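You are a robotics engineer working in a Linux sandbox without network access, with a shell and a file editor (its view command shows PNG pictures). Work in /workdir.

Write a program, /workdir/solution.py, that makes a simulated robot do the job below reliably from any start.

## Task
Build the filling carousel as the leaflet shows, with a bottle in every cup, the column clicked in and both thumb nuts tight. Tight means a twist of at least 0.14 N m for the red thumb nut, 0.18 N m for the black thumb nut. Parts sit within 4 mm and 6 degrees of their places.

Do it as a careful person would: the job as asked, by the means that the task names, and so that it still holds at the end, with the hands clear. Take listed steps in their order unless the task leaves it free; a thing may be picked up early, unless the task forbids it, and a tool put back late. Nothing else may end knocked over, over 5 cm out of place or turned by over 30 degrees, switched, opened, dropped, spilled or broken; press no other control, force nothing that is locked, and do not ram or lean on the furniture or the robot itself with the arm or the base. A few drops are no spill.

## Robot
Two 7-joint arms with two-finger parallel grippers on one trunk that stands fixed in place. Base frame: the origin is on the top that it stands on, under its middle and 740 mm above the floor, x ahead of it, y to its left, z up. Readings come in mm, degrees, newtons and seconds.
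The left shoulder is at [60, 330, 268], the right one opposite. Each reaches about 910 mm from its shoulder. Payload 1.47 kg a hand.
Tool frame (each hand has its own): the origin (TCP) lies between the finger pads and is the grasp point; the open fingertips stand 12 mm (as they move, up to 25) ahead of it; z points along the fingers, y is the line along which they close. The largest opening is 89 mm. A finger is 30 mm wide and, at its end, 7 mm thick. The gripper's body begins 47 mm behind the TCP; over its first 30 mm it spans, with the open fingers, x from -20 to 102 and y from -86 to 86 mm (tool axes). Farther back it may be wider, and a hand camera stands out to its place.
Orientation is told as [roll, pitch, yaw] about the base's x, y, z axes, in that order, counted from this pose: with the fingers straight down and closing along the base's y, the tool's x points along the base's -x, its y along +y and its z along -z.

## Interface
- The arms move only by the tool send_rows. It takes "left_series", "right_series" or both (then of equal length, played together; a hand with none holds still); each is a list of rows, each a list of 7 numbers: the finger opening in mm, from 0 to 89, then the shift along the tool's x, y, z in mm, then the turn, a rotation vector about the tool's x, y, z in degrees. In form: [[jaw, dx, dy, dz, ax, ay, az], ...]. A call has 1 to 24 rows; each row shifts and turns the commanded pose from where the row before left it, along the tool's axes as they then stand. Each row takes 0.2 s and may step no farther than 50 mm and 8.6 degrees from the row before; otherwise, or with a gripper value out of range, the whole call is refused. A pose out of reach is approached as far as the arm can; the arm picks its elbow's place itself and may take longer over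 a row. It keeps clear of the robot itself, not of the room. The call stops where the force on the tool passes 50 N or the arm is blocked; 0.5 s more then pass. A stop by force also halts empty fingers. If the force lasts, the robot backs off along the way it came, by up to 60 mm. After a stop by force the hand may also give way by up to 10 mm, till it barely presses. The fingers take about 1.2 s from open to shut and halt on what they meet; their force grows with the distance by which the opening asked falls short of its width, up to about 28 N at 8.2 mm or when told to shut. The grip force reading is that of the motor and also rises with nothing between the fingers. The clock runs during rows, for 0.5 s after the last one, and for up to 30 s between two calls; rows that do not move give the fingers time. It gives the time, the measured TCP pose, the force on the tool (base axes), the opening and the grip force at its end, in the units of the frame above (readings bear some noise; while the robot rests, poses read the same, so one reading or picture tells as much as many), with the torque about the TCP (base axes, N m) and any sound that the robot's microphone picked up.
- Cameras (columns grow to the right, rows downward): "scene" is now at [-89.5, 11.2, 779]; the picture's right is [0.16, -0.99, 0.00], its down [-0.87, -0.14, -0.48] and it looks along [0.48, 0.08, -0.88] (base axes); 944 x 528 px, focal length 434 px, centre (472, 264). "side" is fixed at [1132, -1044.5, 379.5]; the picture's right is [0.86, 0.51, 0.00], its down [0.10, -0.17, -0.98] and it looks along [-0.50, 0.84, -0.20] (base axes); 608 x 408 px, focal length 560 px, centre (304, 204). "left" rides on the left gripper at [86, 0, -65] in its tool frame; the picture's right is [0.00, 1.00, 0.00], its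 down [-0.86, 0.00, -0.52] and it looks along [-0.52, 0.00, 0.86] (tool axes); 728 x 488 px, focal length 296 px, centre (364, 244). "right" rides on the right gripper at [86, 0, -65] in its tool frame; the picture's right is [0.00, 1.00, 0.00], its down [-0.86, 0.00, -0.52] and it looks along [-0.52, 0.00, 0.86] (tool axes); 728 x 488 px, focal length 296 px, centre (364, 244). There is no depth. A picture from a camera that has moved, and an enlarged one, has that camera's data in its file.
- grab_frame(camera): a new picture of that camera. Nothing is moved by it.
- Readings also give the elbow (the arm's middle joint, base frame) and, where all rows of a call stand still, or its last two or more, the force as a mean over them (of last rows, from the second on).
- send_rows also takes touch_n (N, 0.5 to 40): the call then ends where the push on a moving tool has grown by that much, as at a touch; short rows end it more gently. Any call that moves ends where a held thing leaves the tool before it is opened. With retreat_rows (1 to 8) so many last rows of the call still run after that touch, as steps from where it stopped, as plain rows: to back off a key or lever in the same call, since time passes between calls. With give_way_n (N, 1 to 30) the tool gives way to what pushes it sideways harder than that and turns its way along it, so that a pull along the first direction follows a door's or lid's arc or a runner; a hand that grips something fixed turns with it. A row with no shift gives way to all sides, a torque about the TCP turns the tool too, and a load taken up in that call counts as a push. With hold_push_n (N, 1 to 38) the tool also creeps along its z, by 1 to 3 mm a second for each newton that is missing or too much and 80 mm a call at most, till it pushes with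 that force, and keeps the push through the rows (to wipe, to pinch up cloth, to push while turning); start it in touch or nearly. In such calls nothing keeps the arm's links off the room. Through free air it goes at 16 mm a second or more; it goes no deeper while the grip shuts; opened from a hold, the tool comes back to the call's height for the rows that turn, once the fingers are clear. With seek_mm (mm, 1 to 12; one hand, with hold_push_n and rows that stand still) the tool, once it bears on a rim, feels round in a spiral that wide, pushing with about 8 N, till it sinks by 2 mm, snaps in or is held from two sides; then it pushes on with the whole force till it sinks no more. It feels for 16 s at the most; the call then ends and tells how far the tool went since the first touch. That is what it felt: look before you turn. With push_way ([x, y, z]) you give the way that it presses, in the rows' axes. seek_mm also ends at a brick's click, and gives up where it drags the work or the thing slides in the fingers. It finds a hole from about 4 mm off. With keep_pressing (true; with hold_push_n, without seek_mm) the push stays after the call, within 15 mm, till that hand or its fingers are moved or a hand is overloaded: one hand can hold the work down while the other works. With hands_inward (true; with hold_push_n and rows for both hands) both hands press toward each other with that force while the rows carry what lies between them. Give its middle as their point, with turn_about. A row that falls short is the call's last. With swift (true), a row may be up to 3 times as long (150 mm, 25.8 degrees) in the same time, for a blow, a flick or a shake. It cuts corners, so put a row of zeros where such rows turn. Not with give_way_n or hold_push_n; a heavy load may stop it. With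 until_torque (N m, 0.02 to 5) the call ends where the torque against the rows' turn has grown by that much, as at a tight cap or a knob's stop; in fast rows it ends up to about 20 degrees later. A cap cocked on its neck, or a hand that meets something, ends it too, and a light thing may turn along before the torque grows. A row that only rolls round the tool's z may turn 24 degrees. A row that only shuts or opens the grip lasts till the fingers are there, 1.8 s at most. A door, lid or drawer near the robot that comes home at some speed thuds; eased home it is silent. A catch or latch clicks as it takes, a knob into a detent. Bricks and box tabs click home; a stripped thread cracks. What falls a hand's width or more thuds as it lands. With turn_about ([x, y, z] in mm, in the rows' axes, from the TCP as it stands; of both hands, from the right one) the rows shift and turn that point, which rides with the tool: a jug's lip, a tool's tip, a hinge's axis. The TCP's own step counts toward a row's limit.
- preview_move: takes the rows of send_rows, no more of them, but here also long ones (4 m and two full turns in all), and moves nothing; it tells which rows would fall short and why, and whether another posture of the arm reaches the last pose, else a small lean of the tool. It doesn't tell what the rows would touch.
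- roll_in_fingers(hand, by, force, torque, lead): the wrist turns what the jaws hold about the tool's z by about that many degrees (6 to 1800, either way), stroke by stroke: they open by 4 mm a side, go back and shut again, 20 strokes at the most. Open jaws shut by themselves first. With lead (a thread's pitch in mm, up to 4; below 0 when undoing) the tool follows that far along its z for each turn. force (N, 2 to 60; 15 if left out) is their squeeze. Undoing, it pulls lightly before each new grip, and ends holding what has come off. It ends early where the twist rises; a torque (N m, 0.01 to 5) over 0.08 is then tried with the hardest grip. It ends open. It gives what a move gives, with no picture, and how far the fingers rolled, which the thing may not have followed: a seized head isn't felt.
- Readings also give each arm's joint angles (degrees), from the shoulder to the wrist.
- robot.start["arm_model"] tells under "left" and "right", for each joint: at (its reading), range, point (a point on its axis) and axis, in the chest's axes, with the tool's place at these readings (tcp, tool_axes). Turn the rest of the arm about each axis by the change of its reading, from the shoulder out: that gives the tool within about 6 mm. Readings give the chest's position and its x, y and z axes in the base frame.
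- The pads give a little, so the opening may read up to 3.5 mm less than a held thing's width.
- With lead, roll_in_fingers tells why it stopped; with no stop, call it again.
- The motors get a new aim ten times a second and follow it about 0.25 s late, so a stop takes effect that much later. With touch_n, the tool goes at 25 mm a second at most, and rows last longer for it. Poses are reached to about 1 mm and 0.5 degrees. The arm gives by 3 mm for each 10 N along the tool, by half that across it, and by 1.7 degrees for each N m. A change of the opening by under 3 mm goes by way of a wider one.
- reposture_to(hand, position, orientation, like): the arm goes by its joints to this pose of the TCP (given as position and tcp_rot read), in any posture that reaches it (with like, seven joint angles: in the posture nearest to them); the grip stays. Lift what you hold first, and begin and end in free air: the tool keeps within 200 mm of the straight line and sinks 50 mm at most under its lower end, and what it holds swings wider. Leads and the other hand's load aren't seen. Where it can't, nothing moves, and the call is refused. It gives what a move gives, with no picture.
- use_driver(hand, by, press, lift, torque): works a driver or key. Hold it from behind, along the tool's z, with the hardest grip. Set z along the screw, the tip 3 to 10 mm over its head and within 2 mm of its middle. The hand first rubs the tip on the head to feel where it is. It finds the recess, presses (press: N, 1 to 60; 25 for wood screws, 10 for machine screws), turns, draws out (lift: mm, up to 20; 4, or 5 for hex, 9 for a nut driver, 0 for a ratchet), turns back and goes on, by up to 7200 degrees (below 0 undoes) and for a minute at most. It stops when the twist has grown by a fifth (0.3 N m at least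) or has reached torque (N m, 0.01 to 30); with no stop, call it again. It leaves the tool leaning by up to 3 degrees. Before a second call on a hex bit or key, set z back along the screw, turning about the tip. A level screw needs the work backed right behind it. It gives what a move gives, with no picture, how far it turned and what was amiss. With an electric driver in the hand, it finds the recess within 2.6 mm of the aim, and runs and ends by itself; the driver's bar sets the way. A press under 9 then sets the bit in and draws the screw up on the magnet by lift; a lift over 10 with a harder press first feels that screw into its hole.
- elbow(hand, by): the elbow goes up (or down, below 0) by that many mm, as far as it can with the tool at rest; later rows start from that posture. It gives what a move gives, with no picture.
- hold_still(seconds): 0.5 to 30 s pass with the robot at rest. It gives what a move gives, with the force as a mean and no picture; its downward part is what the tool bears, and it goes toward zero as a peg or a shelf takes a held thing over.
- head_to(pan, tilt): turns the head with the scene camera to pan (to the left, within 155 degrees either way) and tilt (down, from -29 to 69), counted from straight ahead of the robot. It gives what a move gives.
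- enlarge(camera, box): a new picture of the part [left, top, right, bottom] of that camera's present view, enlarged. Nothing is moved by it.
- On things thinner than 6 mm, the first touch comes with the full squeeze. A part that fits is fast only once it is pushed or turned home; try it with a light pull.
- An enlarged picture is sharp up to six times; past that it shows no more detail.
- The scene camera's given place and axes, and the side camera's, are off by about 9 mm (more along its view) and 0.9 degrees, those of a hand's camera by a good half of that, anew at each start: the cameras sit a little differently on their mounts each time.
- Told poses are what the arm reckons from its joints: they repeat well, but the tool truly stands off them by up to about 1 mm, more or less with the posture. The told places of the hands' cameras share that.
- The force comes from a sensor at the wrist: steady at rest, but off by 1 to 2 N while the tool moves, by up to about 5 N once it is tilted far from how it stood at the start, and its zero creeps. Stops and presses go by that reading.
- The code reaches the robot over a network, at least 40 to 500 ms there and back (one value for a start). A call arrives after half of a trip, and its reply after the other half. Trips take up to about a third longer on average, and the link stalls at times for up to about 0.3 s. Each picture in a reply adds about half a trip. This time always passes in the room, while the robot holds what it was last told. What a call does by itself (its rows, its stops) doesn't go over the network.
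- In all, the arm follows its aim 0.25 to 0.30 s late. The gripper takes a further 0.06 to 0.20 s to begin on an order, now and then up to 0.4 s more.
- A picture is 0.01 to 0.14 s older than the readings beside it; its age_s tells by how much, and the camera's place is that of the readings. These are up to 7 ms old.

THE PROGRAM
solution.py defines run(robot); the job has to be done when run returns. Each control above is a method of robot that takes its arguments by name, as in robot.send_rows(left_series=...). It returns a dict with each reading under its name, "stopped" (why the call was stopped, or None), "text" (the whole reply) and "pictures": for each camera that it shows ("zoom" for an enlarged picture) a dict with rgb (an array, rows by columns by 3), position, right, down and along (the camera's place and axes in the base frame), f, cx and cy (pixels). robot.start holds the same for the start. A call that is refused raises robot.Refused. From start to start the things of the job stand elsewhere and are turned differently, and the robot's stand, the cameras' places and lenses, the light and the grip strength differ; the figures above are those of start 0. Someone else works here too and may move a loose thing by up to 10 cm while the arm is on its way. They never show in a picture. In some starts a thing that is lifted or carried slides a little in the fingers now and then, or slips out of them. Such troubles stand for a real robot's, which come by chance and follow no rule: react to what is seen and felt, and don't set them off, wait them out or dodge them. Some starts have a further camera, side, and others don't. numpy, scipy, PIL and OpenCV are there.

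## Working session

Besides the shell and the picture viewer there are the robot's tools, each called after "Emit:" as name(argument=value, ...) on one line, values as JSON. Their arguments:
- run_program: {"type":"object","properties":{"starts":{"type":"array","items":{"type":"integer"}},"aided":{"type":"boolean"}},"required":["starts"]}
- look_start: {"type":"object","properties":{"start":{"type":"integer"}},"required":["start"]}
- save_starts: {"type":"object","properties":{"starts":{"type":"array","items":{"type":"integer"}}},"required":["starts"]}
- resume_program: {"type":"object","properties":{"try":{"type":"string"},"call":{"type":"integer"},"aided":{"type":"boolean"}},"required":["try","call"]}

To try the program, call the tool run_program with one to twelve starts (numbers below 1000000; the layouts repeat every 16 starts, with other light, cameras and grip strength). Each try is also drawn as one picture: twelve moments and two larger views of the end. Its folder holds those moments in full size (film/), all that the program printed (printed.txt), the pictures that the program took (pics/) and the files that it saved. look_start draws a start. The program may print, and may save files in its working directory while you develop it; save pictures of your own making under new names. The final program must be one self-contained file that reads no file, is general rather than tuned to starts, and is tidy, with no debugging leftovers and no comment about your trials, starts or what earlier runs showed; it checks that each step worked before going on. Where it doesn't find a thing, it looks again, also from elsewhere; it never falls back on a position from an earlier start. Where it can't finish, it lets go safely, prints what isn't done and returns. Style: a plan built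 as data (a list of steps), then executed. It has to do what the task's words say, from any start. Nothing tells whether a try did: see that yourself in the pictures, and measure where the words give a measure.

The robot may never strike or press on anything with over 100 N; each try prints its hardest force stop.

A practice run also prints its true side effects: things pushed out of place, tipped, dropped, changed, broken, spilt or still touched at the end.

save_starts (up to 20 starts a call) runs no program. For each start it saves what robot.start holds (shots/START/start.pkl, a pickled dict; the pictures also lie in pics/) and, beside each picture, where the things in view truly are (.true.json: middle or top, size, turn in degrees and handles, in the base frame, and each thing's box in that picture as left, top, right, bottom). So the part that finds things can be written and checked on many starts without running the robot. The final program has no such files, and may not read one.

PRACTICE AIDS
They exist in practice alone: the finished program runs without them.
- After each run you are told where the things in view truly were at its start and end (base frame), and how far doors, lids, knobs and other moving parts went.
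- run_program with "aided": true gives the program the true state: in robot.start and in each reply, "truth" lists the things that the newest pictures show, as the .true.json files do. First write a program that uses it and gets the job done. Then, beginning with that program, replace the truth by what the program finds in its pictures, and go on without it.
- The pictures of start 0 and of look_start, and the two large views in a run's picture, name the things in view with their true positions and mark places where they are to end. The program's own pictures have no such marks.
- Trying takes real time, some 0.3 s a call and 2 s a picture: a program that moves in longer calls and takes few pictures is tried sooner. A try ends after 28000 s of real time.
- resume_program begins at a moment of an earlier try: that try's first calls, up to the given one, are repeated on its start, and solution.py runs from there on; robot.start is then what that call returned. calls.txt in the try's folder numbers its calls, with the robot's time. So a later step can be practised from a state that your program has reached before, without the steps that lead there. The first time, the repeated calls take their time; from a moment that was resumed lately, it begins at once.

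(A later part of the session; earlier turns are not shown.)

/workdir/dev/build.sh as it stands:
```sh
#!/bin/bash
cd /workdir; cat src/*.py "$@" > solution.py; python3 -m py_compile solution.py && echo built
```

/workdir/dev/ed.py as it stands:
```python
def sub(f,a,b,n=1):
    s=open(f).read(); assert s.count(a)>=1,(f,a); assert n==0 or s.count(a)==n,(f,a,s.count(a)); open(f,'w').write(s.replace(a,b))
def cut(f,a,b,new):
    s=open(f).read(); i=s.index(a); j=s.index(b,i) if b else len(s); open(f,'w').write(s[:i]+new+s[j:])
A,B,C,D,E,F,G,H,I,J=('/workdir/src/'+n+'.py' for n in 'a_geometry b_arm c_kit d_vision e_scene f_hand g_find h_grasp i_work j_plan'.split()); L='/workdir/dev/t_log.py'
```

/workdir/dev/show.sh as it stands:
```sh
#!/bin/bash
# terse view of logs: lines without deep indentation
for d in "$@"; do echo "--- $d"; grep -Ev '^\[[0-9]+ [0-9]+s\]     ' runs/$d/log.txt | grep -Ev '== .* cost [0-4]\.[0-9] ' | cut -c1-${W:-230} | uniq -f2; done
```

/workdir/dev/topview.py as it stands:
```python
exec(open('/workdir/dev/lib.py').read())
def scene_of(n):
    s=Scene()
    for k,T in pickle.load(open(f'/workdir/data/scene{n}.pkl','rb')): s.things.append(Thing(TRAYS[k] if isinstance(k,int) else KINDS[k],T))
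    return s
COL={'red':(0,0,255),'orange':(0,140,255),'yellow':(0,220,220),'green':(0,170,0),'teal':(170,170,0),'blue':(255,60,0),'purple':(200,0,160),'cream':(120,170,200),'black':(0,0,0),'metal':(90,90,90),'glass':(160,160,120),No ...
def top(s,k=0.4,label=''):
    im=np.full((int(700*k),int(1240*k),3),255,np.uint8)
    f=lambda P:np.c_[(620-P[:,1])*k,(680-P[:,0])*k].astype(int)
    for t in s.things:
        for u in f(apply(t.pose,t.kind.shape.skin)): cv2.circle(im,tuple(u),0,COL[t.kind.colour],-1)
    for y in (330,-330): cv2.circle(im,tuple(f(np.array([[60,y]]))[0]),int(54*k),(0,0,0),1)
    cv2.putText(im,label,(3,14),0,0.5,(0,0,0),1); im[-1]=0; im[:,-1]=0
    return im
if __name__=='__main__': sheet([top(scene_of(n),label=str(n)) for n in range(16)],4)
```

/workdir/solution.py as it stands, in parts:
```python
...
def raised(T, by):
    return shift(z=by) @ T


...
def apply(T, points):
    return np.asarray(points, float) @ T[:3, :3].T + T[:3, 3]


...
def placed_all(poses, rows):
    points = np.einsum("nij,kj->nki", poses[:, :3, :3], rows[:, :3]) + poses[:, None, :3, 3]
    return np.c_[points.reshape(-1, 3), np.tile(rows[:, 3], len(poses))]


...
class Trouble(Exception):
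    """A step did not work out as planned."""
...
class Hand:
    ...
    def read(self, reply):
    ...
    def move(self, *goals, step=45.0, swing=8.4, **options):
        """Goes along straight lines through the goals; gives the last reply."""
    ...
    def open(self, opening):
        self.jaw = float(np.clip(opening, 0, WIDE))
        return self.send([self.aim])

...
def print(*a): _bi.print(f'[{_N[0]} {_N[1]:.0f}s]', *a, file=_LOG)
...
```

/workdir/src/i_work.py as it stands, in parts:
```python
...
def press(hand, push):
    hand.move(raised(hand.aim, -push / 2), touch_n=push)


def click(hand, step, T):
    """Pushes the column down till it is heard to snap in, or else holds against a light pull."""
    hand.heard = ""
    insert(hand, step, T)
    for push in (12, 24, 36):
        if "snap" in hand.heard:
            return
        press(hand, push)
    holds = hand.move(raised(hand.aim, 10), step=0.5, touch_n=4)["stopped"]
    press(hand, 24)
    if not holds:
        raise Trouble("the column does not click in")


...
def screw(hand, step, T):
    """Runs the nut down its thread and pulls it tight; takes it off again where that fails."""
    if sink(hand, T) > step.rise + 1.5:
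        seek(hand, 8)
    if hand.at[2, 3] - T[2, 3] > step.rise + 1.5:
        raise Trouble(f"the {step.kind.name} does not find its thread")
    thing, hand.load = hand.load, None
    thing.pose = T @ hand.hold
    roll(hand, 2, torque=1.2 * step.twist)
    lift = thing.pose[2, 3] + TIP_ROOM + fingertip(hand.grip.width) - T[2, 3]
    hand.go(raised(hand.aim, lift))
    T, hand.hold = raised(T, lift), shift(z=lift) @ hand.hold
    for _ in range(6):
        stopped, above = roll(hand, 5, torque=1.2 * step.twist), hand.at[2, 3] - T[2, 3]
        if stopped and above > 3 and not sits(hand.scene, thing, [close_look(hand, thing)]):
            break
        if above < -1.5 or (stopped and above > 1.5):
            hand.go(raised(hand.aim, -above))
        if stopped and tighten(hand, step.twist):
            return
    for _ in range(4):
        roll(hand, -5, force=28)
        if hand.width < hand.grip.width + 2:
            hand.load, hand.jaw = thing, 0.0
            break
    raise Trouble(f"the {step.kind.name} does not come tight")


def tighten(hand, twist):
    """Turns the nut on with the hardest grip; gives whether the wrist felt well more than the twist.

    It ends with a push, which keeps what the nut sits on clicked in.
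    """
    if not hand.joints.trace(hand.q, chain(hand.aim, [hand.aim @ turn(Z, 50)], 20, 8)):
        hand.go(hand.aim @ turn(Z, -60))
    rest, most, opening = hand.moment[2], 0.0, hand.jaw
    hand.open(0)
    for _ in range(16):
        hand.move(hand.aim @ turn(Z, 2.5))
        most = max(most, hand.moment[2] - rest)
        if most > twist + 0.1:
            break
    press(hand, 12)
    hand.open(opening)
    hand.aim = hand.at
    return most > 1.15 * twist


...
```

```bash
cd /workdir && for r in runs/052*; do echo "--- $r"; W=200 dev/show.sh $(basename $r) | grep -v "SHORT\|SWERVE\|winding\|cost [0-4]\.\|roll . torq\|dropped on purpose" | sed -n '/DROP/,$p' | head -60; done; grep leant runs/052*/log.txt
```

```text
--- runs/052_start243
[384 709s] DROP funnel arm [453. 223. 218.]
[385 710s]    send l  | heard: thud | F [-0.7 -0.1  0.4] w 34.4 at [432.5 251.6 234.2]
[402 731s] stock 2cpu gone [] new [('funnel arm', [443.0, 178.0, 15.0], 0)] missing []
[402 731s] == funnel arm [443. 178.  15.] t0 left cost 7.1 w25.6 slant 15 tip [-0.  0. 17.] 1cpu
[437 779s] DROP black thumb nut [352.  21. 201.]
[438 780s]    send r  | heard: thud, thud | F [-0.2  0.2  0.3] w 35.6 at [352.   21.3 222.5]
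[455 802s] stock 3cpu gone [] new [('black thumb nut', [314.0, -104.0, 14.0], 90)] missing []
[457 812s] == black thumb nut [ 314. -104.   14.] t90 right None 0cpu
[457 812s] == black thumb nut [ 314. -104.   14.] t90 left None 0cpu
[457 812s] == black thumb nut [ 314. -104.   14.] t90 right None 3cpu
[457 812s] == black thumb nut [ 314. -104.   14.] t90 left None 2cpu
[457 812s] == black thumb nut [ 314. -104.   14.] t90 right None 5cpu
[457 812s] == black thumb nut [ 314. -104.   14.] t90 left None 4cpu
[457 812s] == black thumb nut [ 314. -104.   14.] t90 right cost 15.9 w27.3 slant 21 tip [ 3.9  1.  14.5] 8cpu
[472 858s]   DRIFT right [ 53.   9.   2. 143. -48.  61. -29.] [ 59.   9.  -5. 144. -47.  60. -30.]
[476 862s] black thumb nut: the black thumb nut is not where it was
[491 882s] stock 1cpu gone [] new [('black thumb nut', [350.0, -163.0, 12.0], 0)] missing []
[525 1080s]    tighten True [0.25, 0.21, 0.21, 0.16, 0.19, 0.26, 0.27, 0.31, 0.2]
[542 1103s] DROP funnel [447. 210. 198.]
[543 1104s]    send l  | heard: thud | F [0.  0.6 0.7] w 58.8 at [446.8 210.  238.3]
[559 1124s] stock 2cpu gone [] new [('funnel', [435.0, 198.0, 22.0], 81)] missing []
[559 1124s] == funnel [435. 198.  22.] t81 left None 1cpu
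[561 1133s] == funnel [435. 198.  22.] t81 right None 0cpu
[561 1133s] == funnel [435. 198.  22.] t81 left None 3cpu
[561 1133s] == funnel [435. 198.  22.] t81 right None 2cpu
[561 1133s] == funnel [435. 198.  22.] t81 left cost 5.9 w51.3 slant 19 tip [ 4.  -0.1 53.5] 15cpu
[580 1181s] put down [580.  82.  14.] 68
[580 1181s] == funnel [580.  82.  14.] t68 left cost 7.1 w51.3 slant 23 tip [ 4.  -0.1 49. ] 5cpu
[601 1213s]    send l hold_=10 | the left: [-1.4, 0.4, -11.8] / row 6 (left hand): it sank and bears again, or is held from two sides | F [-0.7  0.6  2.4] w 50.8 at [425.1  57.9 170.3]
[618 1236s] DROP strainer [483. 209. 209.]
[636 1263s] stock 1cpu gone [] new [('strainer', [518.0, 132.0, 15.0], 165)] missing []
[636 1263s] == strainer [518. 132.  15.] t165 left None 0cpu
[638 1270s] == strainer [518. 132.  15.] t165 right None 0cpu
[638 1270s] == strainer [518. 132.  15.] t165 left None 0cpu
[638 1270s] == strainer [518. 132.  15.] t165 right None 0cpu
[638 1270s] == strainer [518. 132.  15.] t165 left None 4cpu
[638 1270s] == strainer [518. 132.  15.] t165 right None 5cpu
[638 1270s] == strainer [518. 132.  15.] t165 left None 11cpu
[638 1270s] == strainer [518. 132.  15.] t165 right cost 17.2 w52 slant 32 tip [-6.5 -4.7  5.5] 15cpu
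[642 1306s] strainer: the strainer is not where it was
[658 1328s] stock 1cpu gone [] new [('strainer', [519.0, 132.0, 14.0], 162)] missing []
[658 1328s] == strainer [519. 132.  14.] t162 left None 0cpu
[660 1336s] == strainer [519. 132.  14.] t162 right None 0cpu
[660 1336s] == strainer [519. 132.  14.] t162 left None 0cpu
[660 1336s] == strainer [519. 132.  14.] t162 right None 0cpu
[660 1336s] == strainer [519. 132.  14.] t162 left None 4cpu
[660 1336s] == strainer [519. 132.  14.] t162 right None 3cpu
[660 1336s] == strainer [519. 132.  14.] t162 left cost 18.6 w52 slant 50 tip [-5.  -6.3  2.5] 10cpu
[679 1381s] strainer: the strainer is not where it was
[695 1400s] stock 0cpu gone [] new [('strainer', [372.0, 310.0, 9.0], 11)] missing []
[698 1410s] strainer: the strainer lies otherwise than it seemed
[734 1455s] DROP lid [434. 423. 224.]
[735 1456s]    send l  | heard: thud | F [0.2 0.9 0.3] w 21.6 at [434.  423.2 247.9]
[752 1479s] stock 6cpu gone [] new [('lid', [419.0, 410.0, 18.0], 140)] missing []
[752 1479s] == lid [419. 410.  18.] t140 left None 0cpu
[754 1491s] == lid [419. 410.  18.] t140 right None 0cpu
[754 1491s] == lid [419. 410.  18.] t140 left None 0cpu
[754 1491s] == lid [419. 410.  18.] t140 right None 0cpu
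[754 1491s] == lid [419. 410.  18.] t140 left cost 11.4 w52 slant 35 tip [2.7 2.9 6. ] 50cpu
[773 1546s] lid: the lid is not where it was
--- runs/052_start248
[379 638s] DROP funnel arm [320. 172. 214.]
[380 639s]    send l  | heard: thud | F [ 0.1 -0.4 -0.3] w 33.9 at [344.2 193.9 238. ]
[396 658s] stock 9cpu gone ['strainer', 'funnel'] new [('funnel arm', [346.0, 176.0, 23.0], 90)] missing ['strainer', 'funnel']
[396 658s] == funnel arm [346. 176.  23.] t90 left None 0cpu
[398 674s] == funnel arm [346. 176.  23.] t90 right None 0cpu
[398 674s] == funnel arm [346. 176.  23.] t90 left None 0cpu
[398 674s] == funnel arm [346. 176.  23.] t90 right None 0cpu
[398 674s] == funnel arm [346. 176.  23.] t90 left None 0cpu
[398 674s] == funnel arm [346. 176.  23.] t90 right None 0cpu
[398 674s] == funnel arm [346. 176.  23.] t90 left None 0cpu
[398 674s] == funnel arm [346. 176.  23.] t90 right None 0cpu
[398 674s] == funnel arm [346. 176.  23.] t90 left None 0cpu
[398 674s] == funnel arm [346. 176.  23.] t90 right None 0cpu
[398 674s] == funnel arm [346. 176.  23.] t90 left None 0cpu
[398 674s] == funnel arm [346. 176.  23.] t90 right None 0cpu
[398 674s] == funnel arm [346. 176.  23.] t90 left cost 5.7 w25.6 slant 5 tip [-0. -4. 29.] 2cpu
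[416 699s] put down [413. 300.  19.] 90
[416 699s] == funnel arm [413. 300.  19.] t90 left cost 15.8 w25.6 slant 60 tip [ 0.  4. 20.] 1cpu
[455 754s] DROP black thumb nut [468. -18. 202.]
[457 756s]    send r  | heard: thud, thud | F [0.1 0.2 0.5] w 35.7 at [468.  -17.8 222.4]
[472 774s] stock 16cpu gone [] new [] missing ['strainer', 'funnel', 'black thumb nut']
[526 850s] stock 75cpu gone [] new [('strainer', [535.0, 356.0, 13.0], 0), ('funnel', [496.0, 349.0, 20.0], 67), ('black thumb nut', [95.0, 116.0, 10.0], 107)] missing []
[528 885s] == black thumb nut [ 95. 116.  10.] t107 left None 0cpu
[528 885s] == black thumb nut [ 95. 116.  10.] t107 right None 0cpu
[528 885s] == black thumb nut [ 95. 116.  10.] t107 left None 2cpu
[528 885s] == black thumb nut [ 95. 116.  10.] t107 right None 2cpu
[528 885s] == black thumb nut [ 95. 116.  10.] t107 left None 2cpu
[528 885s] == black thumb nut [ 95. 116.  10.] t107 right None 3cpu
[528 885s] == black thumb nut [ 95. 116.  10.] t107 left None 2cpu
[528 885s] == black thumb nut [ 95. 116.  10.] t107 right None 2cpu
[528 885s] == black thumb nut [ 95. 116.  10.] t107 left None 0cpu
[528 885s] == black thumb nut [ 95. 116.  10.] t107 right None 0cpu
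[528 885s] == black thumb nut [ 95. 116.  10.] t107 left None 5cpu
[528 885s] == black thumb nut [ 95. 116.  10.] t107 right None 5cpu
[528 885s] == black thumb nut [ 95. 116.  10.] t107 left None 0cpu
[528 885s] == black thumb nut [ 95. 116.  10.] t107 right None 0cpu
[528 885s] == black thumb nut [ 95. 116.  10.] t107 left None 1cpu
[528 885s] == black thumb nut [ 95. 116.  10.] t107 right None 1cpu
[528 885s] black thumb nut: neither hand can take the black thumb nut
[546 934s] stock 3cpu gone [] new [] missing ['black thumb nut']
[608 1009s] stock 22cpu gone [] new [('black thumb nut', [456.0, 189.0, 26.0], 20)] missing []
[610 1037s] == black thumb nut [456. 189.  26.] t20 left None 0cpu
[610 1037s] == black thumb nut [456. 189.  26.] t20 right None 0cpu
[610 1037s] == black thumb nut [456. 189.  26.] t20 left None 113cpu
[610 1037s] == black thumb nut [456. 189.  26.] t20 right None 122cpu
[610 1037s] == black thumb nut [456. 189.  26.] t20 left None 7cpu
[610 1037s] == black thumb nut [456. 189.  26.] t20 right None 7cpu
[610 1037s] == black thumb nut [456. 189.  26.] t20 left None 0cpu
[610 1037s] == black thumb nut [456. 189.  26.] t20 right None 0cpu
[610 1037s] == black thumb nut [456. 189.  26.] t20 left None 0cpu
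[610 1037s] == black thumb nut [456. 189.  26.] t20 right None 0cpu
[610 1037s] == black thumb nut [456. 189.  26.] t20 left None 0cpu
[610 1037s] == black thumb nut [456. 189.  26.] t20 right None 0cpu
[610 1037s] == black thumb nut [456. 189.  26.] t20 left None 0cpu
[610 1037s] == black thumb nut [456. 189.  26.] t20 right None 0cpu
[610 1037s] == black thumb nut [456. 189.  26.] t20 left None 0cpu
[610 1037s] == black thumb nut [456. 189.  26.] t20 right None 0cpu
[610 1037s] black thumb nut: neither hand can take the black thumb nut
[623 1081s] stock 5cpu gone [] new [] missing ['black thumb nut']
[683 1157s] stock 19cpu gone [] new [('black thumb nut', [93.0, 117.0, 15.0], 105)] missing []
--- runs/052_start251
[450 974s] DROP funnel arm [435. 182. 217.]
[451 976s]    send l  | heard: thud | F [-1.   0.9 -0.3] w 34.0 at [406.4 202.6 234.7]
[467 1002s] stock 2cpu gone [] new [('funnel arm', [432.0, 183.0, 28.0], 0)] missing []
[467 1002s] == funnel arm [432. 183.  28.] t0 left cost 5.8 w25.6 slant 0 tip [12.  0. 14.] 1cpu
[480 1027s]  SLID funnel arm [-0.4  0.2  1.8  0.1  1.6  0.1] w 26.0  g [ 0. -0.  1.] 0.80 0.69
[503 1069s] DROP black thumb nut [ 346. -153.  202.]
[504 1071s]    send r  | heard: thud | F [-0.1 -0.3 -0.1] w 35.6 at [ 346.4 -154.   222.3]
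[520 1096s] stock 1cpu gone [] new [('black thumb nut', [348.0, -154.0, 12.0], 0)] missing []
[549 1307s]    tighten True [0.3, 0.18]
[567 1338s] DROP funnel [379. 452. 198.]
[568 1339s]    send l  | heard: thud | F [-0.7  1.1 -0.6] w 58.8 at [378.6 452.3 238.2]
[585 1366s] stock 1cpu gone [] new [('funnel', [380.0, 453.0, 28.0], 0)] missing []
[620 1430s] DROP strainer [422. 221. 209.]
[621 1431s]    send l  | heard: thud | F [-1.2  1.2 -0.6] w 60.0 at [422.5 220.6 229. ]
[638 1464s] stock 9cpu gone [] new [('strainer', [415.0, 283.0, 13.0], 180)] missing []
[638 1464s] == strainer [415. 283.  13.] t180 left None 0cpu
[640 1482s] == strainer [415. 283.  13.] t180 right None 0cpu
[640 1482s] == strainer [415. 283.  13.] t180 left None 0cpu
[640 1482s] == strainer [415. 283.  13.] t180 right None 0cpu
[640 1482s] == strainer [415. 283.  13.] t180 left None 8cpu
[640 1482s] == strainer [415. 283.  13.] t180 right None 3cpu
[640 1482s] == strainer [415. 283.  13.] t180 left None 10cpu
[640 1482s] == strainer [415. 283.  13.] t180 right None 9cpu
[640 1482s] == strainer [415. 283.  13.] t180 left None 2cpu
[640 1482s] == strainer [415. 283.  13.] t180 right cost 15.3 w52 slant 55 tip [ 5.7 -5.6  4. ] 1cpu
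[664 1556s] strainer: the strainer is not where it was
[680 1583s] stock 0cpu gone [] new [('strainer', [448.0, -117.0, 13.0], 0)] missing []
[718 1651s] DROP lid [522. 431. 224.]
[719 1653s]    send l  | heard: thud | F [-1.1  1.5 -0.4] w 21.6 at [522.8 431.4 246.8]
[737 1693s] stock 0cpu gone [] new [('lid', [523.0, 370.0, 20.0], 13)] missing []
[771 1768s] The carousel is built.
[771 1768s] END [771, 1768.3]
--- runs/052_start254
[393 773s] DROP funnel arm [538. 170. 215.]
[394 774s]    send l  | heard: thud | F [-0.3  0.2 -1. ] w 33.6 at [504.3 164.3 235. ]
[411 800s] stock 2cpu gone [] new [('funnel arm', [529.0, 279.0, 24.0], 13)] missing []
[431 834s]    send l hold_=10 | the left: [-2.0, 1.3, -27.3] / row 6 (left hand): it sank and bears again, or is held from two sides | F [-0.6  0.1 -0.5] w 26.0 at [518.2  92.8 158. ]
[437 843s] == black thumb nut [ 479. -265.   12.] t0 right None 0cpu
[437 843s] == black thumb nut [ 479. -265.   12.] t0 left None 1cpu
[455 876s] put down [ 437. -216.   12.] 0
[455 876s] == black thumb nut [ 437. -216.   12.] t0 right None 0cpu
[469 899s] DROP black thumb nut [476. -67. 202.]
[470 900s]    send l  | heard: thud | F [-0.4  0.2 -0.8] w 36.1 at [477.2 -66.6 222.7]
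[487 926s] stock 3cpu gone [] new [('black thumb nut', [439.0, -155.0, 14.0], 90)] missing []
[487 926s] == black thumb nut [ 439. -155.   14.] t90 right None 0cpu
[489 937s] == black thumb nut [ 439. -155.   14.] t90 left None 0cpu
[489 937s] == black thumb nut [ 439. -155.   14.] t90 right None 19cpu
[489 937s] == black thumb nut [ 439. -155.   14.] t90 left None 14cpu
[489 937s] == black thumb nut [ 439. -155.   14.] t90 right cost 9.3 w27.3 slant 25 tip [ 4.  -0.1  8.5] 15cpu
[508 995s] put down [ 364. -223.   16.] 0
[508 995s] == black thumb nut [ 364. -223.   16.] t0 right None 0cpu
[554 1219s]    tighten True [0.26, 0.21, 0.21, 0.17, 0.15, 0.23, 0.26, 0.29, 0.28, 0.29, 0.23, 0.2, 0.18, 0.16, 0.15, 0.2, 0.02]
[569 1243s] DROP funnel [379.  66. 198.]
[570 1244s]    send l  | heard: thud | F [ 0.   0.4 -0.3] w 59.1 at [378.8  65.7 238.8]
[586 1267s] stock 1cpu gone [] new [('funnel', [381.0, 66.0, 28.0], 0)] missing []
[622 1322s] DROP strainer [476. 154. 209.]
[640 1352s] stock 9cpu gone [] new [('strainer', [480.0, 153.0, 26.0], 21)] missing []
[640 1352s] == strainer [480. 153.  26.] t21 left cost 8.9 w52 slant 9 tip [ 3.1 -7.4  5.5] 6cpu
[675 1416s] DROP lid [381. 276. 224.]
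[676 1417s]    send l  | heard: thud | F [ 0.1  0.4 -0.6] w 21.6 at [381.4 276.3 247.2]
[693 1447s] stock 0cpu gone [] new [('lid', [382.0, 276.0, 17.0], 0)] missing []
[728 1516s] The carousel is built.
[728 1516s] END [728, 1516.5]
```

```bash
cd /workdir && awk -F'[[ ]' '$2>=341 && $2<=368' runs/050_start247/log.txt | cut -c1-260; grep -h -A3 "touch=36\|touch=24" runs/04[1-8]*/log.txt runs/05[12]*/log.txt | cut -c1-200 | head -40
```

```text
[341 720s]      hold column [-0.3 -0.5 -0.3  0.1 -0.2  0.1] w 15.9  g [-0.9  0.   0.5] 0.80 0.70
[342 720s]      base [0. 0. 0.] onto [0. 0. 0. 0. 0. 0.]
[346 726s]      send r touch=6 | row 1 (right hand): TOUCH | F [ 0.5 -0.3  0.4] w 15.9 at [393.1 117.4 173.3]
[346 726s]      sink 28.3
[347 742s]    send r hold_=10 | the right: [0.2, 4.2, -22.4] / row 6 (right hand): it sank and bears again, or is held from two sides | F [ 0.2 -1.1  0.1] w 15.9 at [393.5 121.7 150.7]
[348 744s]      send r touch=6 | row 1 (right hand): TOUCH | F [-0.1 -1.  -1.6] w 15.9 at [393.6 121.8 149.6]
[348 744s]      sink 4.6
[349 745s]      send r touch=12 |  | F [-2.3 -4.1  7.6] w 15.9 at [394.2 121.6 149.8]
[350 746s]      send r touch=24 |  | F [-5.4 -8.4 22.5] w 16.4 at [395.  123.4 148. ]
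[351 748s]    send r touch=36 | heard: snap | F [-9.5 -7.3 24.5] w 15.9 at [392.7 124.6 130. ]
[352 753s]      send r touch=4 |  | F [-3.6 -1.7  8.5] w 15.9 at [392.6 124.7 130.1]
[353 754s]      send r touch=24 |  | F [-9.7 -7.2 26.7] w 15.9 at [392.6 125.  129.4]
[353 754s] column: the column does not click in
[354 757s]    send r  | heard: pop | F [ 0.3 -0.4 -0.7] w 15.9 at [393.7 125.3 232.3]
[356 759s]  SLID column [  7.7  -0.1 -13.   -0.   -1.2   0. ] w 15.9  g [-0.9 -0.   0.5] 0.80 0.68
[356 759s] column: the column has slid in the fingers
[359 765s]      hold column [-0.2  0.1 -0.3 -0.  -0.  -0. ] w 15.9  g [-0.9 -0.   0.5] 0.80 0.72
[360 765s]      base [0. 0. 0.] onto [0. 0. 0. 0. 0. 0.]
[364 771s]      send r touch=6 | row 1 (right hand): TOUCH | F [-0.7 -0.7 -1. ] w 15.9 at [391.5 125.5 156.4]
[364 771s]      sink 24.8
[365 775s]    send r hold_=10 | the right: [-0.3, -0.2, -0.8] / heard: snap / row 6 (right hand): it sank and bears again, or is held from two sides | F [-1.2 -0.3  0.5] w 15.9 at [391.6 124.8 129.9]
[366 776s]      send r touch=6 |  | F [-1.4 -0.8  3. ] w 15.9 at [391.6 124.8 129.9]
[366 776s]      sink -1.7
```

```bash
cd /workdir && python3 - <<'E'
exec(open('/workdir/dev/ed.py').read())
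sub(I,'''        if "snap" in hand.heard:
            return
        press(hand, push)
    holds = hand.move(raised(hand.aim, 10), step=0.5, touch_n=4)["stopped"]
    press(hand, 24)
    if not holds:
        raise Trouble("the column does not click in")
''','''        if "snap" not in hand.heard:
            press(hand, push)
    if "snap" not in hand.heard:
        holds = hand.move(raised(hand.aim, 22), step=1, touch_n=4)["stopped"]
        press(hand, 24)
        if not holds:
            raise Trouble("the column does not click in")
''',1)
sub(I,'''        if stopped and tighten(hand, step.twist):
            return
''','''        felt = tighten(hand, step.twist + 0.1) if stopped else 0
        if felt > 1.15 * step.twist:
            print(f"{step.kind.name}: tightened with {felt:.2f} N m")
            return
''',1)
sub(I,'''    """Turns the nut on with the hardest grip; gives whether the wrist felt well more than the twist.
''','''    """Turns the nut on with the hardest grip, up to this twist or till the fingers slip; gives the most that the wrist felt.
''',1)
sub(I,"        if most > twist + 0.1:\n","        if most > twist:\n",1)
sub(I,"    return most > 1.15 * twist\n","    return most\n",1)
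E
sed -n '/^def click/,/^def let_go/p' src/i_work.py; dev/build.sh; python3 -m pyflakes solution.py 2>&1 | head; grep -n "open(\|pickle\|import \|truth" solution.py | grep -v "hand.open\|self.open\|def open"; awk 'length>140' solution.py | wc -l; grep -n "#" solution.py | grep -v "# -----"
```

```text
def click(hand, step, T):
    """Pushes the column down till it is heard to snap in, or else holds against a light pull."""
    hand.heard = ""
    insert(hand, step, T)
    for push in (12, 24, 36):
        if "snap" not in hand.heard:
            press(hand, push)
    if "snap" not in hand.heard:
        holds = hand.move(raised(hand.aim, 22), step=1, touch_n=4)["stopped"]
        press(hand, 24)
        if not holds:
            raise Trouble("the column does not click in")


def roll(hand, turns, **options):
    """Rolls a nut on, or off for turns below 0; gives why that stopped early, if it did."""
    reply = hand.call("roll_in_fingers", by=360 * turns, lead=PITCH if turns > 0 else -PITCH, **options)
    hand.jaw = hand.width
    return reply["stopped"]


def screw(hand, step, T):
    """Runs the nut down its thread and pulls it tight; takes it off again where that fails."""
    if sink(hand, T) > step.rise + 1.5:
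        seek(hand, 8)
    if hand.at[2, 3] - T[2, 3] > step.rise + 1.5:
        raise Trouble(f"the {step.kind.name} does not find its thread")
    thing, hand.load = hand.load, None
    thing.pose = T @ hand.hold
    roll(hand, 2, torque=1.2 * step.twist)
    lift = thing.pose[2, 3] + TIP_ROOM + fingertip(hand.grip.width) - T[2, 3]
    hand.go(raised(hand.aim, lift))
    T, hand.hold = raised(T, lift), shift(z=lift) @ hand.hold
    for _ in range(6):
        stopped, above = roll(hand, 5, torque=1.2 * step.twist), hand.at[2, 3] - T[2, 3]
        if stopped and above > 3 and not sits(hand.scene, thing, [close_look(hand, thing)]):
            break
        if above < -1.5 or (stopped and above > 1.5):
            hand.go(raised(hand.aim, -above))
        felt = tighten(hand, step.twist + 0.1) if stopped else 0
        if felt > 1.15 * step.twist:
            print(f"{step.kind.name}: tightened with {felt:.2f} N m")
            return
    for _ in range(4):
        roll(hand, -5, force=28)
        if hand.width < hand.grip.width + 2:
            hand.load, hand.jaw = thing, 0.0
            break
    raise Trouble(f"the {step.kind.name} does not come tight")


def tighten(hand, twist):
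    """Turns the nut on with the hardest grip, up to this twist or till the fingers slip; gives the most that the wrist felt.

    It ends with a push, which keeps what the nut sits on clicked in.
    """
    if not hand.joints.trace(hand.q, chain(hand.aim, [hand.aim @ turn(Z, 50)], 20, 8)):
        hand.go(hand.aim @ turn(Z, -60))
    rest, most, opening = hand.moment[2], 0.0, hand.jaw
    hand.open(0)
    for _ in range(16):
        hand.move(hand.aim @ turn(Z, 2.5))
        most = max(most, hand.moment[2] - rest)
        if most > twist:
            break
    press(hand, 12)
    hand.open(opening)
    hand.aim = hand.at
    return most


def let_go(hand, thing):
built
python3.13: No module named pyflakes
1:import copy
2:import itertools
3:from collections.abc import Callable
4:from contextlib import suppress
5:from dataclasses import dataclass
6:from functools import cached_property, lru_cache, partial
8:import cv2
9:import numpy as np
10:from scipy.spatial.distance import cdist
11:from scipy.spatial.transform import Rotation
2
455:PLAY = 3.5  # between each open finger and the part
932:MISHAPS = (Trouble, ValueError, cv2.error)  # the last two come from a picture in which nothing can be measured
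1020:ELBOW_ROOM = 105.0  # the arm may swing its elbow a little by itself
1021:SWEEP = np.array([1, 1, 1, 1, 0.7, 0.7, 0.4])  # how much room a turn of each joint takes
1186:    # ---- room
1237:    # ---- ways
1342:# hue and its leeway in degrees, least and most saturation, most brightness as a share of the table's
1544:# standpoints of the left hand as (x, y, z, yaw); the right hand's are their mirror images
2001:TIP_ROOM = 4.0  # between the fingertips and what a nut is screwed onto
```

```bash
cd /workdir && python3 - <<'E'
import ast,re,collections
src=open('solution.py').read(); t=ast.parse(src)
words=collections.Counter(re.findall(r'[A-Za-z_]\w*',src))
defs=[]
for n in ast.walk(t):
    if isinstance(n,(ast.FunctionDef,ast.ClassDef)): defs.append(n.name)
for n in t.body:
    if isinstance(n,ast.Assign):
        defs+=[x.id for tg in n.targets for x in ast.walk(tg) if isinstance(x,ast.Name)]
    if isinstance(n,(ast.Import,ast.ImportFrom)): defs+=[a.asname or a.name for a in n.names]
print([d for d in defs if words[d]<2])
top=[n.name for n in t.body if isinstance(n,(ast.FunctionDef,ast.ClassDef))]
print([k for k,v in collections.Counter(top).items() if v>1])
# unused locals / args
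for f in ast.walk(t):
    if isinstance(f,ast.FunctionDef):
        st={x.id for x in ast.walk(f) if isinstance(x,ast.Name) and isinstance(x.ctx,ast.Store)}|{a.arg for a in f.args.args}
        ld={x.id for x in ast.walk(f) if isinstance(x,ast.Name) and isinstance(x.ctx,ast.Load)}
        u=st-ld-{'_','self'}
        if u: print(f.name,u)
E
awk 'length>140{print FILENAME": "FNR": "$0}' src/*.py; head -c 600 solution.py
```

```text
['run']
[]
src/h_grasp.py: 35:     line = placed_all(backs, np.c_[apply(frame, np.outer(np.linspace(grip.low, grip.high, 41), Z)), np.zeros(41)]).reshape(len(tools), 41, 4)
src/h_grasp.py: 220:     costs = 0.02 * np.linalg.norm(spots - thing.middle, axis=1) + 0.03 * np.linalg.norm(spots - (450, 230 * hand.sign, 0), axis=1) - room / 2
import copy
import itertools
from collections.abc import Callable
from contextlib import suppress
from dataclasses import dataclass
from functools import cached_property, lru_cache, partial

import cv2
import numpy as np
from scipy.spatial.distance import cdist
from scipy.spatial.transform import Rotation

X, Y, Z = np.eye(3)


# ---------------------------------------------------------------- poses (4 x 4, mm and degrees)

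def pose(at=(0, 0, 0), axes=None):
    T = np.eye(4)
    T[:3, 3] = at
    if axes is not None:
        T[:3, :3] = axes
    return T


def shift(x=0.0, y=0.0, z=0.0):
    
```

```bash
cd /workdir && python3 - <<'E'
exec(open('/workdir/dev/ed.py').read())
sub(H,"""    line = placed_all(backs, np.c_[apply(frame, np.outer(np.linspace(grip.low, grip.high, 41), Z)), np.zeros(41)]).reshape(len(tools), 41, 4)
""","""    stretch = apply(frame, np.outer(np.linspace(grip.low, grip.high, 41), Z))
    line = placed_all(backs, np.c_[stretch, np.zeros(41)]).reshape(len(tools), 41, 4)
""",1)
sub(H,"""    costs = 0.02 * np.linalg.norm(spots - thing.middle, axis=1) + 0.03 * np.linalg.norm(spots - (450, 230 * hand.sign, 0), axis=1) - room / 2
""","""    handy = (450, 230 * hand.sign, 0)
    costs = 0.02 * np.linalg.norm(spots - thing.middle, axis=1) + 0.03 * np.linalg.norm(spots - handy, axis=1) - room / 2
""",1)
s=open(A).read()
open(A,'w').write('''"""Builds the filling carousel.

The hands' cameras find the parts by fitting their shapes to pictures. The plan, a list of steps at the end of this
file, is then carried out: each part is taken, measured in the fingers, set by touch and looked at on its seat.
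"""
'''+s)
E
dev/build.sh; OMP_NUM_THREADS=1 python3 dev/g1.py 4; cp -r src /tmp/src_053; cp solution.py /tmp/solution_053.py; tail -42 solution.py
```

```text
built
4 thrust ring r c2.7 w40 l0 tip0,-0.5 | bottle l c6.2 w19 l30 tip4,70.0 | column r c9.9 w16 l46 tip4,62.5 | black thumb nut aside [ 248. -271.    8.] r c4.3 w27 l5 tip0,5.5 to [array([ 400., -240.,    4.]), array([ 460., -192.,    4.])] t0 14s
                let_go(hand, hand.load)
        with suppress(*MISHAPS):
            hand.park()


# ---------------------------------------------------------------- the plan

def make_plan():
    return [
        Step(insert, RING, BASE, STUD @ shift(z=PLATE_TOP), rise=43, drop=2),
        Step(insert, TURNTABLE, BASE, STUD @ shift(z=19), rise=41),
        Step(screw, RED_NUT, BASE, STUD @ shift(z=50), rise=9, twist=0.14),
        Step(lock, PIN, BASE, PIN_HOLE @ shift(z=3.5), rise=40),
        *[Step(insert, BOTTLE, TURNTABLE, cup, rise=19) for cup in CUPS],
        Step(click, COLUMN, BASE, SOCKET @ shift(z=15), rise=30),
        Step(insert, TUBE, COLUMN, shift(z=34.6), rise=112),
        Step(insert, ARM, COLUMN, shift(z=104.7), rise=42),
        Step(screw, BLACK_NUT, COLUMN, shift(z=134.7), rise=9, twist=0.18),
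        Step(insert, FUNNEL, ARM, ARM_HOLE @ shift(z=-14), rise=28),
        Step(insert, STRAINER, FUNNEL, shift(z=52), rise=7),
        Step(insert, LID, STRAINER, shift(z=12), rise=7),
    ]


def run(robot):
    scene = Scene()
    left, right = hands = Hand(robot, "left", scene), Hand(robot, "right", scene)
    left.other, right.other = right, left
    plan = make_plan()
    try:
        survey(scene, hands)
        for _ in range(3):
            open_steps = [step for step in plan if not step.part]
            for step in open_steps:
                carry_out(scene, hands, step)
            if open_steps:
                inspect(scene, hands, plan)
    except MISHAPS as trouble:
        print(f"Giving up: {trouble}")
    leave(hands)
    undone = [step.kind.name for step in plan if not step.part]
    print("Not done: " + ", ".join(undone) if undone else "The carousel is built.")
```

Emit:
run_program(starts=[300,301,302,303])

```text
start 300: the program ran to its end; ended at 970 s after 517 calls; force stops 0; side effects: none; picture: runs/053_start300/film.png
truly, at the start (base frame, mm): carousel base middle [394.0, -60.0, 30.0], turned 92.0 degrees; thrust ring middle [385.0, -427.0, 16.0], turned 92.0 degrees; turntable middle [526.0, -395.0, 27.0], turned -112.0 degrees; index pin middle [367.0, -347.0, 26.0], turned 95.0 degrees; ruled bottle middle [343.0, 412.0, 40.0], turned 172.0 degrees; ruled bottle middle [576.0, 31.0, 40.0], turned -109.0 degrees; ruled bottle middle [230.0, 301.0, 40.0], turned -93.0 degrees; ruled bottle middle [301.0, 225.0, 44.0], turned 40.0 degrees; ruled bottle middle [424.0, 299.0, 44.0], turned -177.0 degrees; ruled bottle middle [215.0, 203.0, 40.0], turned -63.0 degrees; spacer tube middle [375.0, -211.0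, 35.0], turned -8.0 degrees; funnel arm middle [341.0, 136.0, 19.0], turned 165.0 degrees; collar funnel middle [455.0, 143.0, 35.0], turned 90.0 degrees; strainer middle [537.0, 304.0, 13.0], turned -117.0 degrees; dust lid middle [480.0, 407.0, 13.0], turned 113.0 degrees; square column middle [312.0, -349.0, 22.0], turned -37.0 degrees
truly, at the end (base frame, mm): carousel base middle [394.0, -60.0, 30.0], turned 92.0 degrees; thrust ring middle [395.0, -91.0, 17.0], turned 97.0 degrees; turntable middle [395.0, -92.0, 34.0], turned -88.0 degrees; index pin middle [467.0, -89.0, 26.0], turned 33.0 degrees; ruled bottle middle [351.0, -119.0, 63.0], turned -169.0 degrees; ruled bottle middle [393.0, -40.0, 63.0], turned -111.0 degrees; ruled bottle middle [441.0, -116.0, 63.0], turned -90.0 degrees; ruled bottle middle [396.0, -143.0, 63.0], turned 42.0 degrees; ruled bottle middle [349.0, -67.0, 63.0], turned 161.0 degrees; ruled bottle middle [439.0, -64.0, 63.0], turned -54.0 degrees; spacer tube middle [391.0, 24.0, 85.0], turned 1.0 degrees; funnel arm middle [392.0, -8.0, 135.0], turned 91.0 degrees; collar funnel middle [393.0, -40.0, 135.0], turned 94.0 degrees; strainer middle [393.0, -39.0, 167.0], turned -123.0 degrees; dust lid middle [393.0, -39.0, 183.0], turned 110.0 degrees; square column middle [391.0, 23.0, 87.0], turned 92.0 degrees
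red thumb nut: tightened with 0.25 N m
column: the column lies otherwise than it seemed
black thumb nut: tightened with 0.27 N m
The carousel is built.

start 301: the program ran to its end; ended at 1100 s after 523 calls; force stops 0; side effects: none; picture: runs/053_start301/film.png
truly, at the start (base frame, mm): carousel base middle [453.0, 34.0, 30.0], turned 93.0 degrees; thrust ring middle [379.0, -311.0, 16.0], turned 90.0 degrees; turntable middle [517.0, -321.0, 27.0], turned 75.0 degrees; index pin middle [228.0, -259.0, 22.0], turned 180.0 degrees; ruled bottle middle [211.0, 276.0, 40.0], turned 23.0 degrees; ruled bottle middle [430.0, 322.0, 44.0], turned 62.0 degrees; ruled bottle middle [442.0, 394.0, 44.0], turned 162.0 degrees; ruled bottle middle [424.0, 528.0, 40.0], turned -155.0 degrees; ruled bottle middle [257.0, 487.0, 40.0], turned -13.0 degrees; ruled bottle middle [377.0, 228.0, 44.0], turned -47.0 degrees; spacer tube middle [590.0, -40.0, 35.0], turned 7.0 degrees; funnel arm middle [555.0, 264.0, 25.0], turned 103.0 degrees; collar funnel middle [366.0, 379.0, 33.0], turned -86.0 degrees; strainer middle [170.0, 425.0, 9.0], turned 76.0 degrees; dust lid middle [510.0, 384.0, 17.0], turned -70.0 degrees; square column middle [310.0, -230.0, 22.0], turned 40.0 degrees
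truly, at the end (base frame, mm): carousel base middle [452.0, 34.0, 30.0], turned 93.0 degrees; thrust ring middle [454.0, 3.0, 17.0], turned 102.0 degrees; turntable middle [453.0, 2.0, 34.0], turned 94.0 degrees; index pin middle [527.0, 6.0, 26.0], turned 174.0 degrees; ruled bottle middle [496.0, 31.0, 63.0], turned 29.0 degrees; ruled bottle middle [407.0, 25.0, 63.0], turned 67.0 degrees; ruled bottle middle [450.0, 53.0, 63.0], turned 169.0 degrees; ruled bottle middle [411.0, -27.0, 63.0], turned -164.0 degrees; ruled bottle middle [501.0, -21.0, 63.0], turned 8.0 degrees; ruled bottle middle [457.0, -50.0, 63.0], turned -24.0 degrees; spacer tube middle [448.0, 117.0, 85.0], turned 3.0 degrees; funnel arm middle [450.0, 86.0, 135.0], turned 93.0 degrees; collar funnel middle [452.0, 55.0, 135.0], turned -85.0 degrees; strainer middle [452.0, 54.0, 167.0], turned 70.0 degrees; dust lid middle [452.0, 54.0, 183.0], turned -67.0 degrees; square column middle [448.0, 117.0, 87.0], turned 3.0 degrees
red thumb nut: the red thumb nut has slid in the fingers
red thumb nut: the red thumb nut could not be set as it was held
red thumb nut: tightened with 0.25 N m
column: the column has slid in the fingers
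black thumb nut: tightened with 0.35 N m
The carousel is built.

start 302: the program ran to its end; ended at 1019 s after 529 calls; force stops 0; side effects: none; picture: runs/053_start302/film.png
truly, at the start (base frame, mm): carousel base middle [512.0, 10.0, 30.0], turned 85.0 degrees; thrust ring middle [370.0, -377.0, 16.0], turned 90.0 degrees; turntable middle [519.0, -402.0, 27.0], turned 84.0 degrees; index pin middle [447.0, -208.0, 26.0], turned 35.0 degrees; ruled bottle middle [318.0, 456.0, 40.0], turned -149.0 degrees; ruled bottle middle [409.0, 491.0, 40.0], turned 46.0 degrees; ruled bottle middle [476.0, 454.0, 40.0], turned -165.0 degrees; ruled bottle middle [331.0, -67.0, 40.0], turned 107.0 degrees; ruled bottle middle [423.0, 319.0, 44.0], turned -154.0 degrees; ruled bottle middle [229.0, 267.0, 40.0], turned -168.0 degrees; spacer tube middle [340.0, -122.0, 35.0], turned 119.0 degrees; funnel arm middle [566.0, 353.0, 25.0], turned -155.0 degrees; collar funnel middle [349.0, 74.0, 29.0], turned 121.0 degrees; strainer middle [448.0, 242.0, 13.0], turned -165.0 degrees; dust lid middle [351.0, 332.0, 17.0], turned 87.0 degrees; square column middle [300.0, -297.0, 22.0], turned 81.0 degrees
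truly, at the end (base frame, mm): carousel base middle [512.0, 10.0, 30.0], turned 85.0 degrees; thrust ring middle [509.0, -22.0, 17.0], turned 97.0 degrees; turntable middle [509.0, -22.0, 34.0], turned 145.0 degrees; index pin middle [582.0, -28.0, 26.0], turned 112.0 degrees; ruled bottle middle [552.0, -52.0, 63.0], turned -147.0 degrees; ruled bottle middle [462.0, -44.0, 63.0], turned 41.0 degrees; ruled bottle middle [514.0, 29.0, 63.0], turned -167.0 degrees; ruled bottle middle [504.0, -73.0, 63.0], turned 129.0 degrees; ruled bottle middle [467.0, 8.0, 63.0], turned -157.0 degrees; ruled bottle middle [557.0, 0.0, 63.0], turned 175.0 degrees; spacer tube middle [520.0, 92.0, 85.0], turned 174.0 degrees; funnel arm middle [517.0, 62.0, 135.0], turned 85.0 degrees; collar funnel middle [514.0, 30.0, 135.0], turned 121.0 degrees; strainer middle [514.0, 30.0, 167.0], turned -164.0 degrees; dust lid middle [514.0, 30.0, 183.0], turned 82.0 degrees; square column middle [520.0, 93.0, 87.0], turned -5.0 degrees
turntable: the turntable has slid in the fingers
red thumb nut: tightened with 0.29 N m
spacer tube: the spacer tube has slid in the fingers
spacer tube: the spacer tube could not be set as it was held
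black thumb nut: tightened with 0.32 N m
The carousel is built.

start 303: the program ran to its end; ended at 1035 s after 520 calls; force stops 0; side effects: none; picture: runs/053_start303/film.png
truly, at the start (base frame, mm): carousel base middle [388.0, 53.0, 30.0], turned 89.0 degrees; thrust ring middle [370.0, -327.0, 16.0], turned 90.0 degrees; turntable middle [533.0, -290.0, 27.0], turned 30.0 degrees; index pin middle [506.0, -29.0, 22.0], turned -180.0 degrees; ruled bottle middle [500.0, 226.0, 44.0], turned 11.0 degrees; ruled bottle middle [426.0, 504.0, 40.0], turned -8.0 degrees; ruled bottle middle [501.0, 339.0, 44.0], turned -22.0 degrees; ruled bottle middle [398.0, 336.0, 44.0], turned 122.0 degrees; ruled bottle middle [210.0, 510.0, 40.0], turned -54.0 degrees; ruled bottle middle [419.0, 228.0, 44.0], turned -60.0 degrees; spacer tube middle [111.0, -217.0, 35.0], turned -82.0 degrees; funnel arm middle [553.0, -12.0, 15.0], turned 82.0 degrees; collar funnel middle [536.0, 142.0, 29.0], turned 109.0 degrees; strainer middle [616.0, 260.0, 9.0], turned -178.0 degrees; dust lid middle [437.0, 405.0, 17.0], turned 90.0 degrees; square column middle [300.0, -247.0, 22.0], turned -73.0 degrees
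truly, at the end (base frame, mm): carousel base middle [388.0, 53.0, 30.0], turned 89.0 degrees; thrust ring middle [388.0, 21.0, 17.0], turned 88.0 degrees; turntable middle [387.0, 21.0, 34.0], turned 28.0 degrees; index pin middle [461.0, 20.0, 26.0], turned 128.0 degrees; ruled bottle middle [389.0, 73.0, 63.0], turned 10.0 degrees; ruled bottle middle [342.0, -4.0, 63.0], turned -1.0 degrees; ruled bottle middle [343.0, 48.0, 63.0], turned -41.0 degrees; ruled bottle middle [432.0, -6.0, 63.0], turned 98.0 degrees; ruled bottle middle [434.0, 47.0, 63.0], turned -34.0 degrees; ruled bottle middle [386.0, -31.0, 63.0], turned -70.0 degrees; spacer tube middle [390.0, 137.0, 85.0], turned -92.0 degrees; funnel arm middle [390.0, 105.0, 135.0], turned 88.0 degrees; collar funnel middle [388.0, 73.0, 135.0], turned 114.0 degrees; strainer middle [388.0, 73.0, 167.0], turned -177.0 degrees; dust lid middle [389.0, 73.0, 183.0], turned 95.0 degrees; square column middle [390.0, 136.0, 87.0], turned -2.0 degrees
red thumb nut: tightened with 0.35 N m
black thumb nut: tightened with 0.29 N m
The carousel is built.
```

```bash
cd /workdir && ls runs/053_start300 runs/053_start300/film; ls runs/053_start300/pics | tail -12; tail -5 runs/053_start300/calls.txt
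cat > dev/ends.py <<'E'
# the last inspection pictures of each run, side by side
import sys,glob,cv2,numpy as np,os
rows=[]
for r in sys.argv[1:]:
    f=sorted(glob.glob(r+'/pics/*.png'),key=lambda p:int(os.path.basename(p).split('_')[0]))
    f=[p for p in f if 'zoom' in p or 'left' in p or 'right' in p]
    ims=[]
    for p in f[-4:]:
        im=cv2.resize(cv2.imread(p),(400,268),interpolation=cv2.INTER_AREA)[::-1,::-1].copy(); cv2.putText(im,r[-3:]+' '+os.path.basename(p),(3,12),0,0.4,(0,255,255),1); ims.append(im)
    rows.append(np.hstack(ims))
cv2.imwrite('/workdir/v/a.png',np.vstack(rows))
E
python3 dev/ends.py runs/053*
```

```text
runs/053_start300:
calls.txt
film
film.png
pics
printed.txt
solution.py

runs/053_start300/film:
00_0s.png
01_24s.png
02_51s.png
03_107s.png
04_135s.png
05_173s.png
06_301s.png
07_397s.png
08_490s.png
09_609s.png
10_793s.png
11_970s.png
540_zoom.json
540_zoom.png
548_zoom.json
548_zoom.png
551_zoom.json
551_zoom.png
553_zoom.json
553_zoom.png
555_zoom.json
555_zoom.png
557_zoom.json
557_zoom.png
513 957.7 s enlarge
514 961.0 s send_rows
515 961.0 s enlarge
516 966.8 s reposture_to
517 970.0 s reposture_to
```

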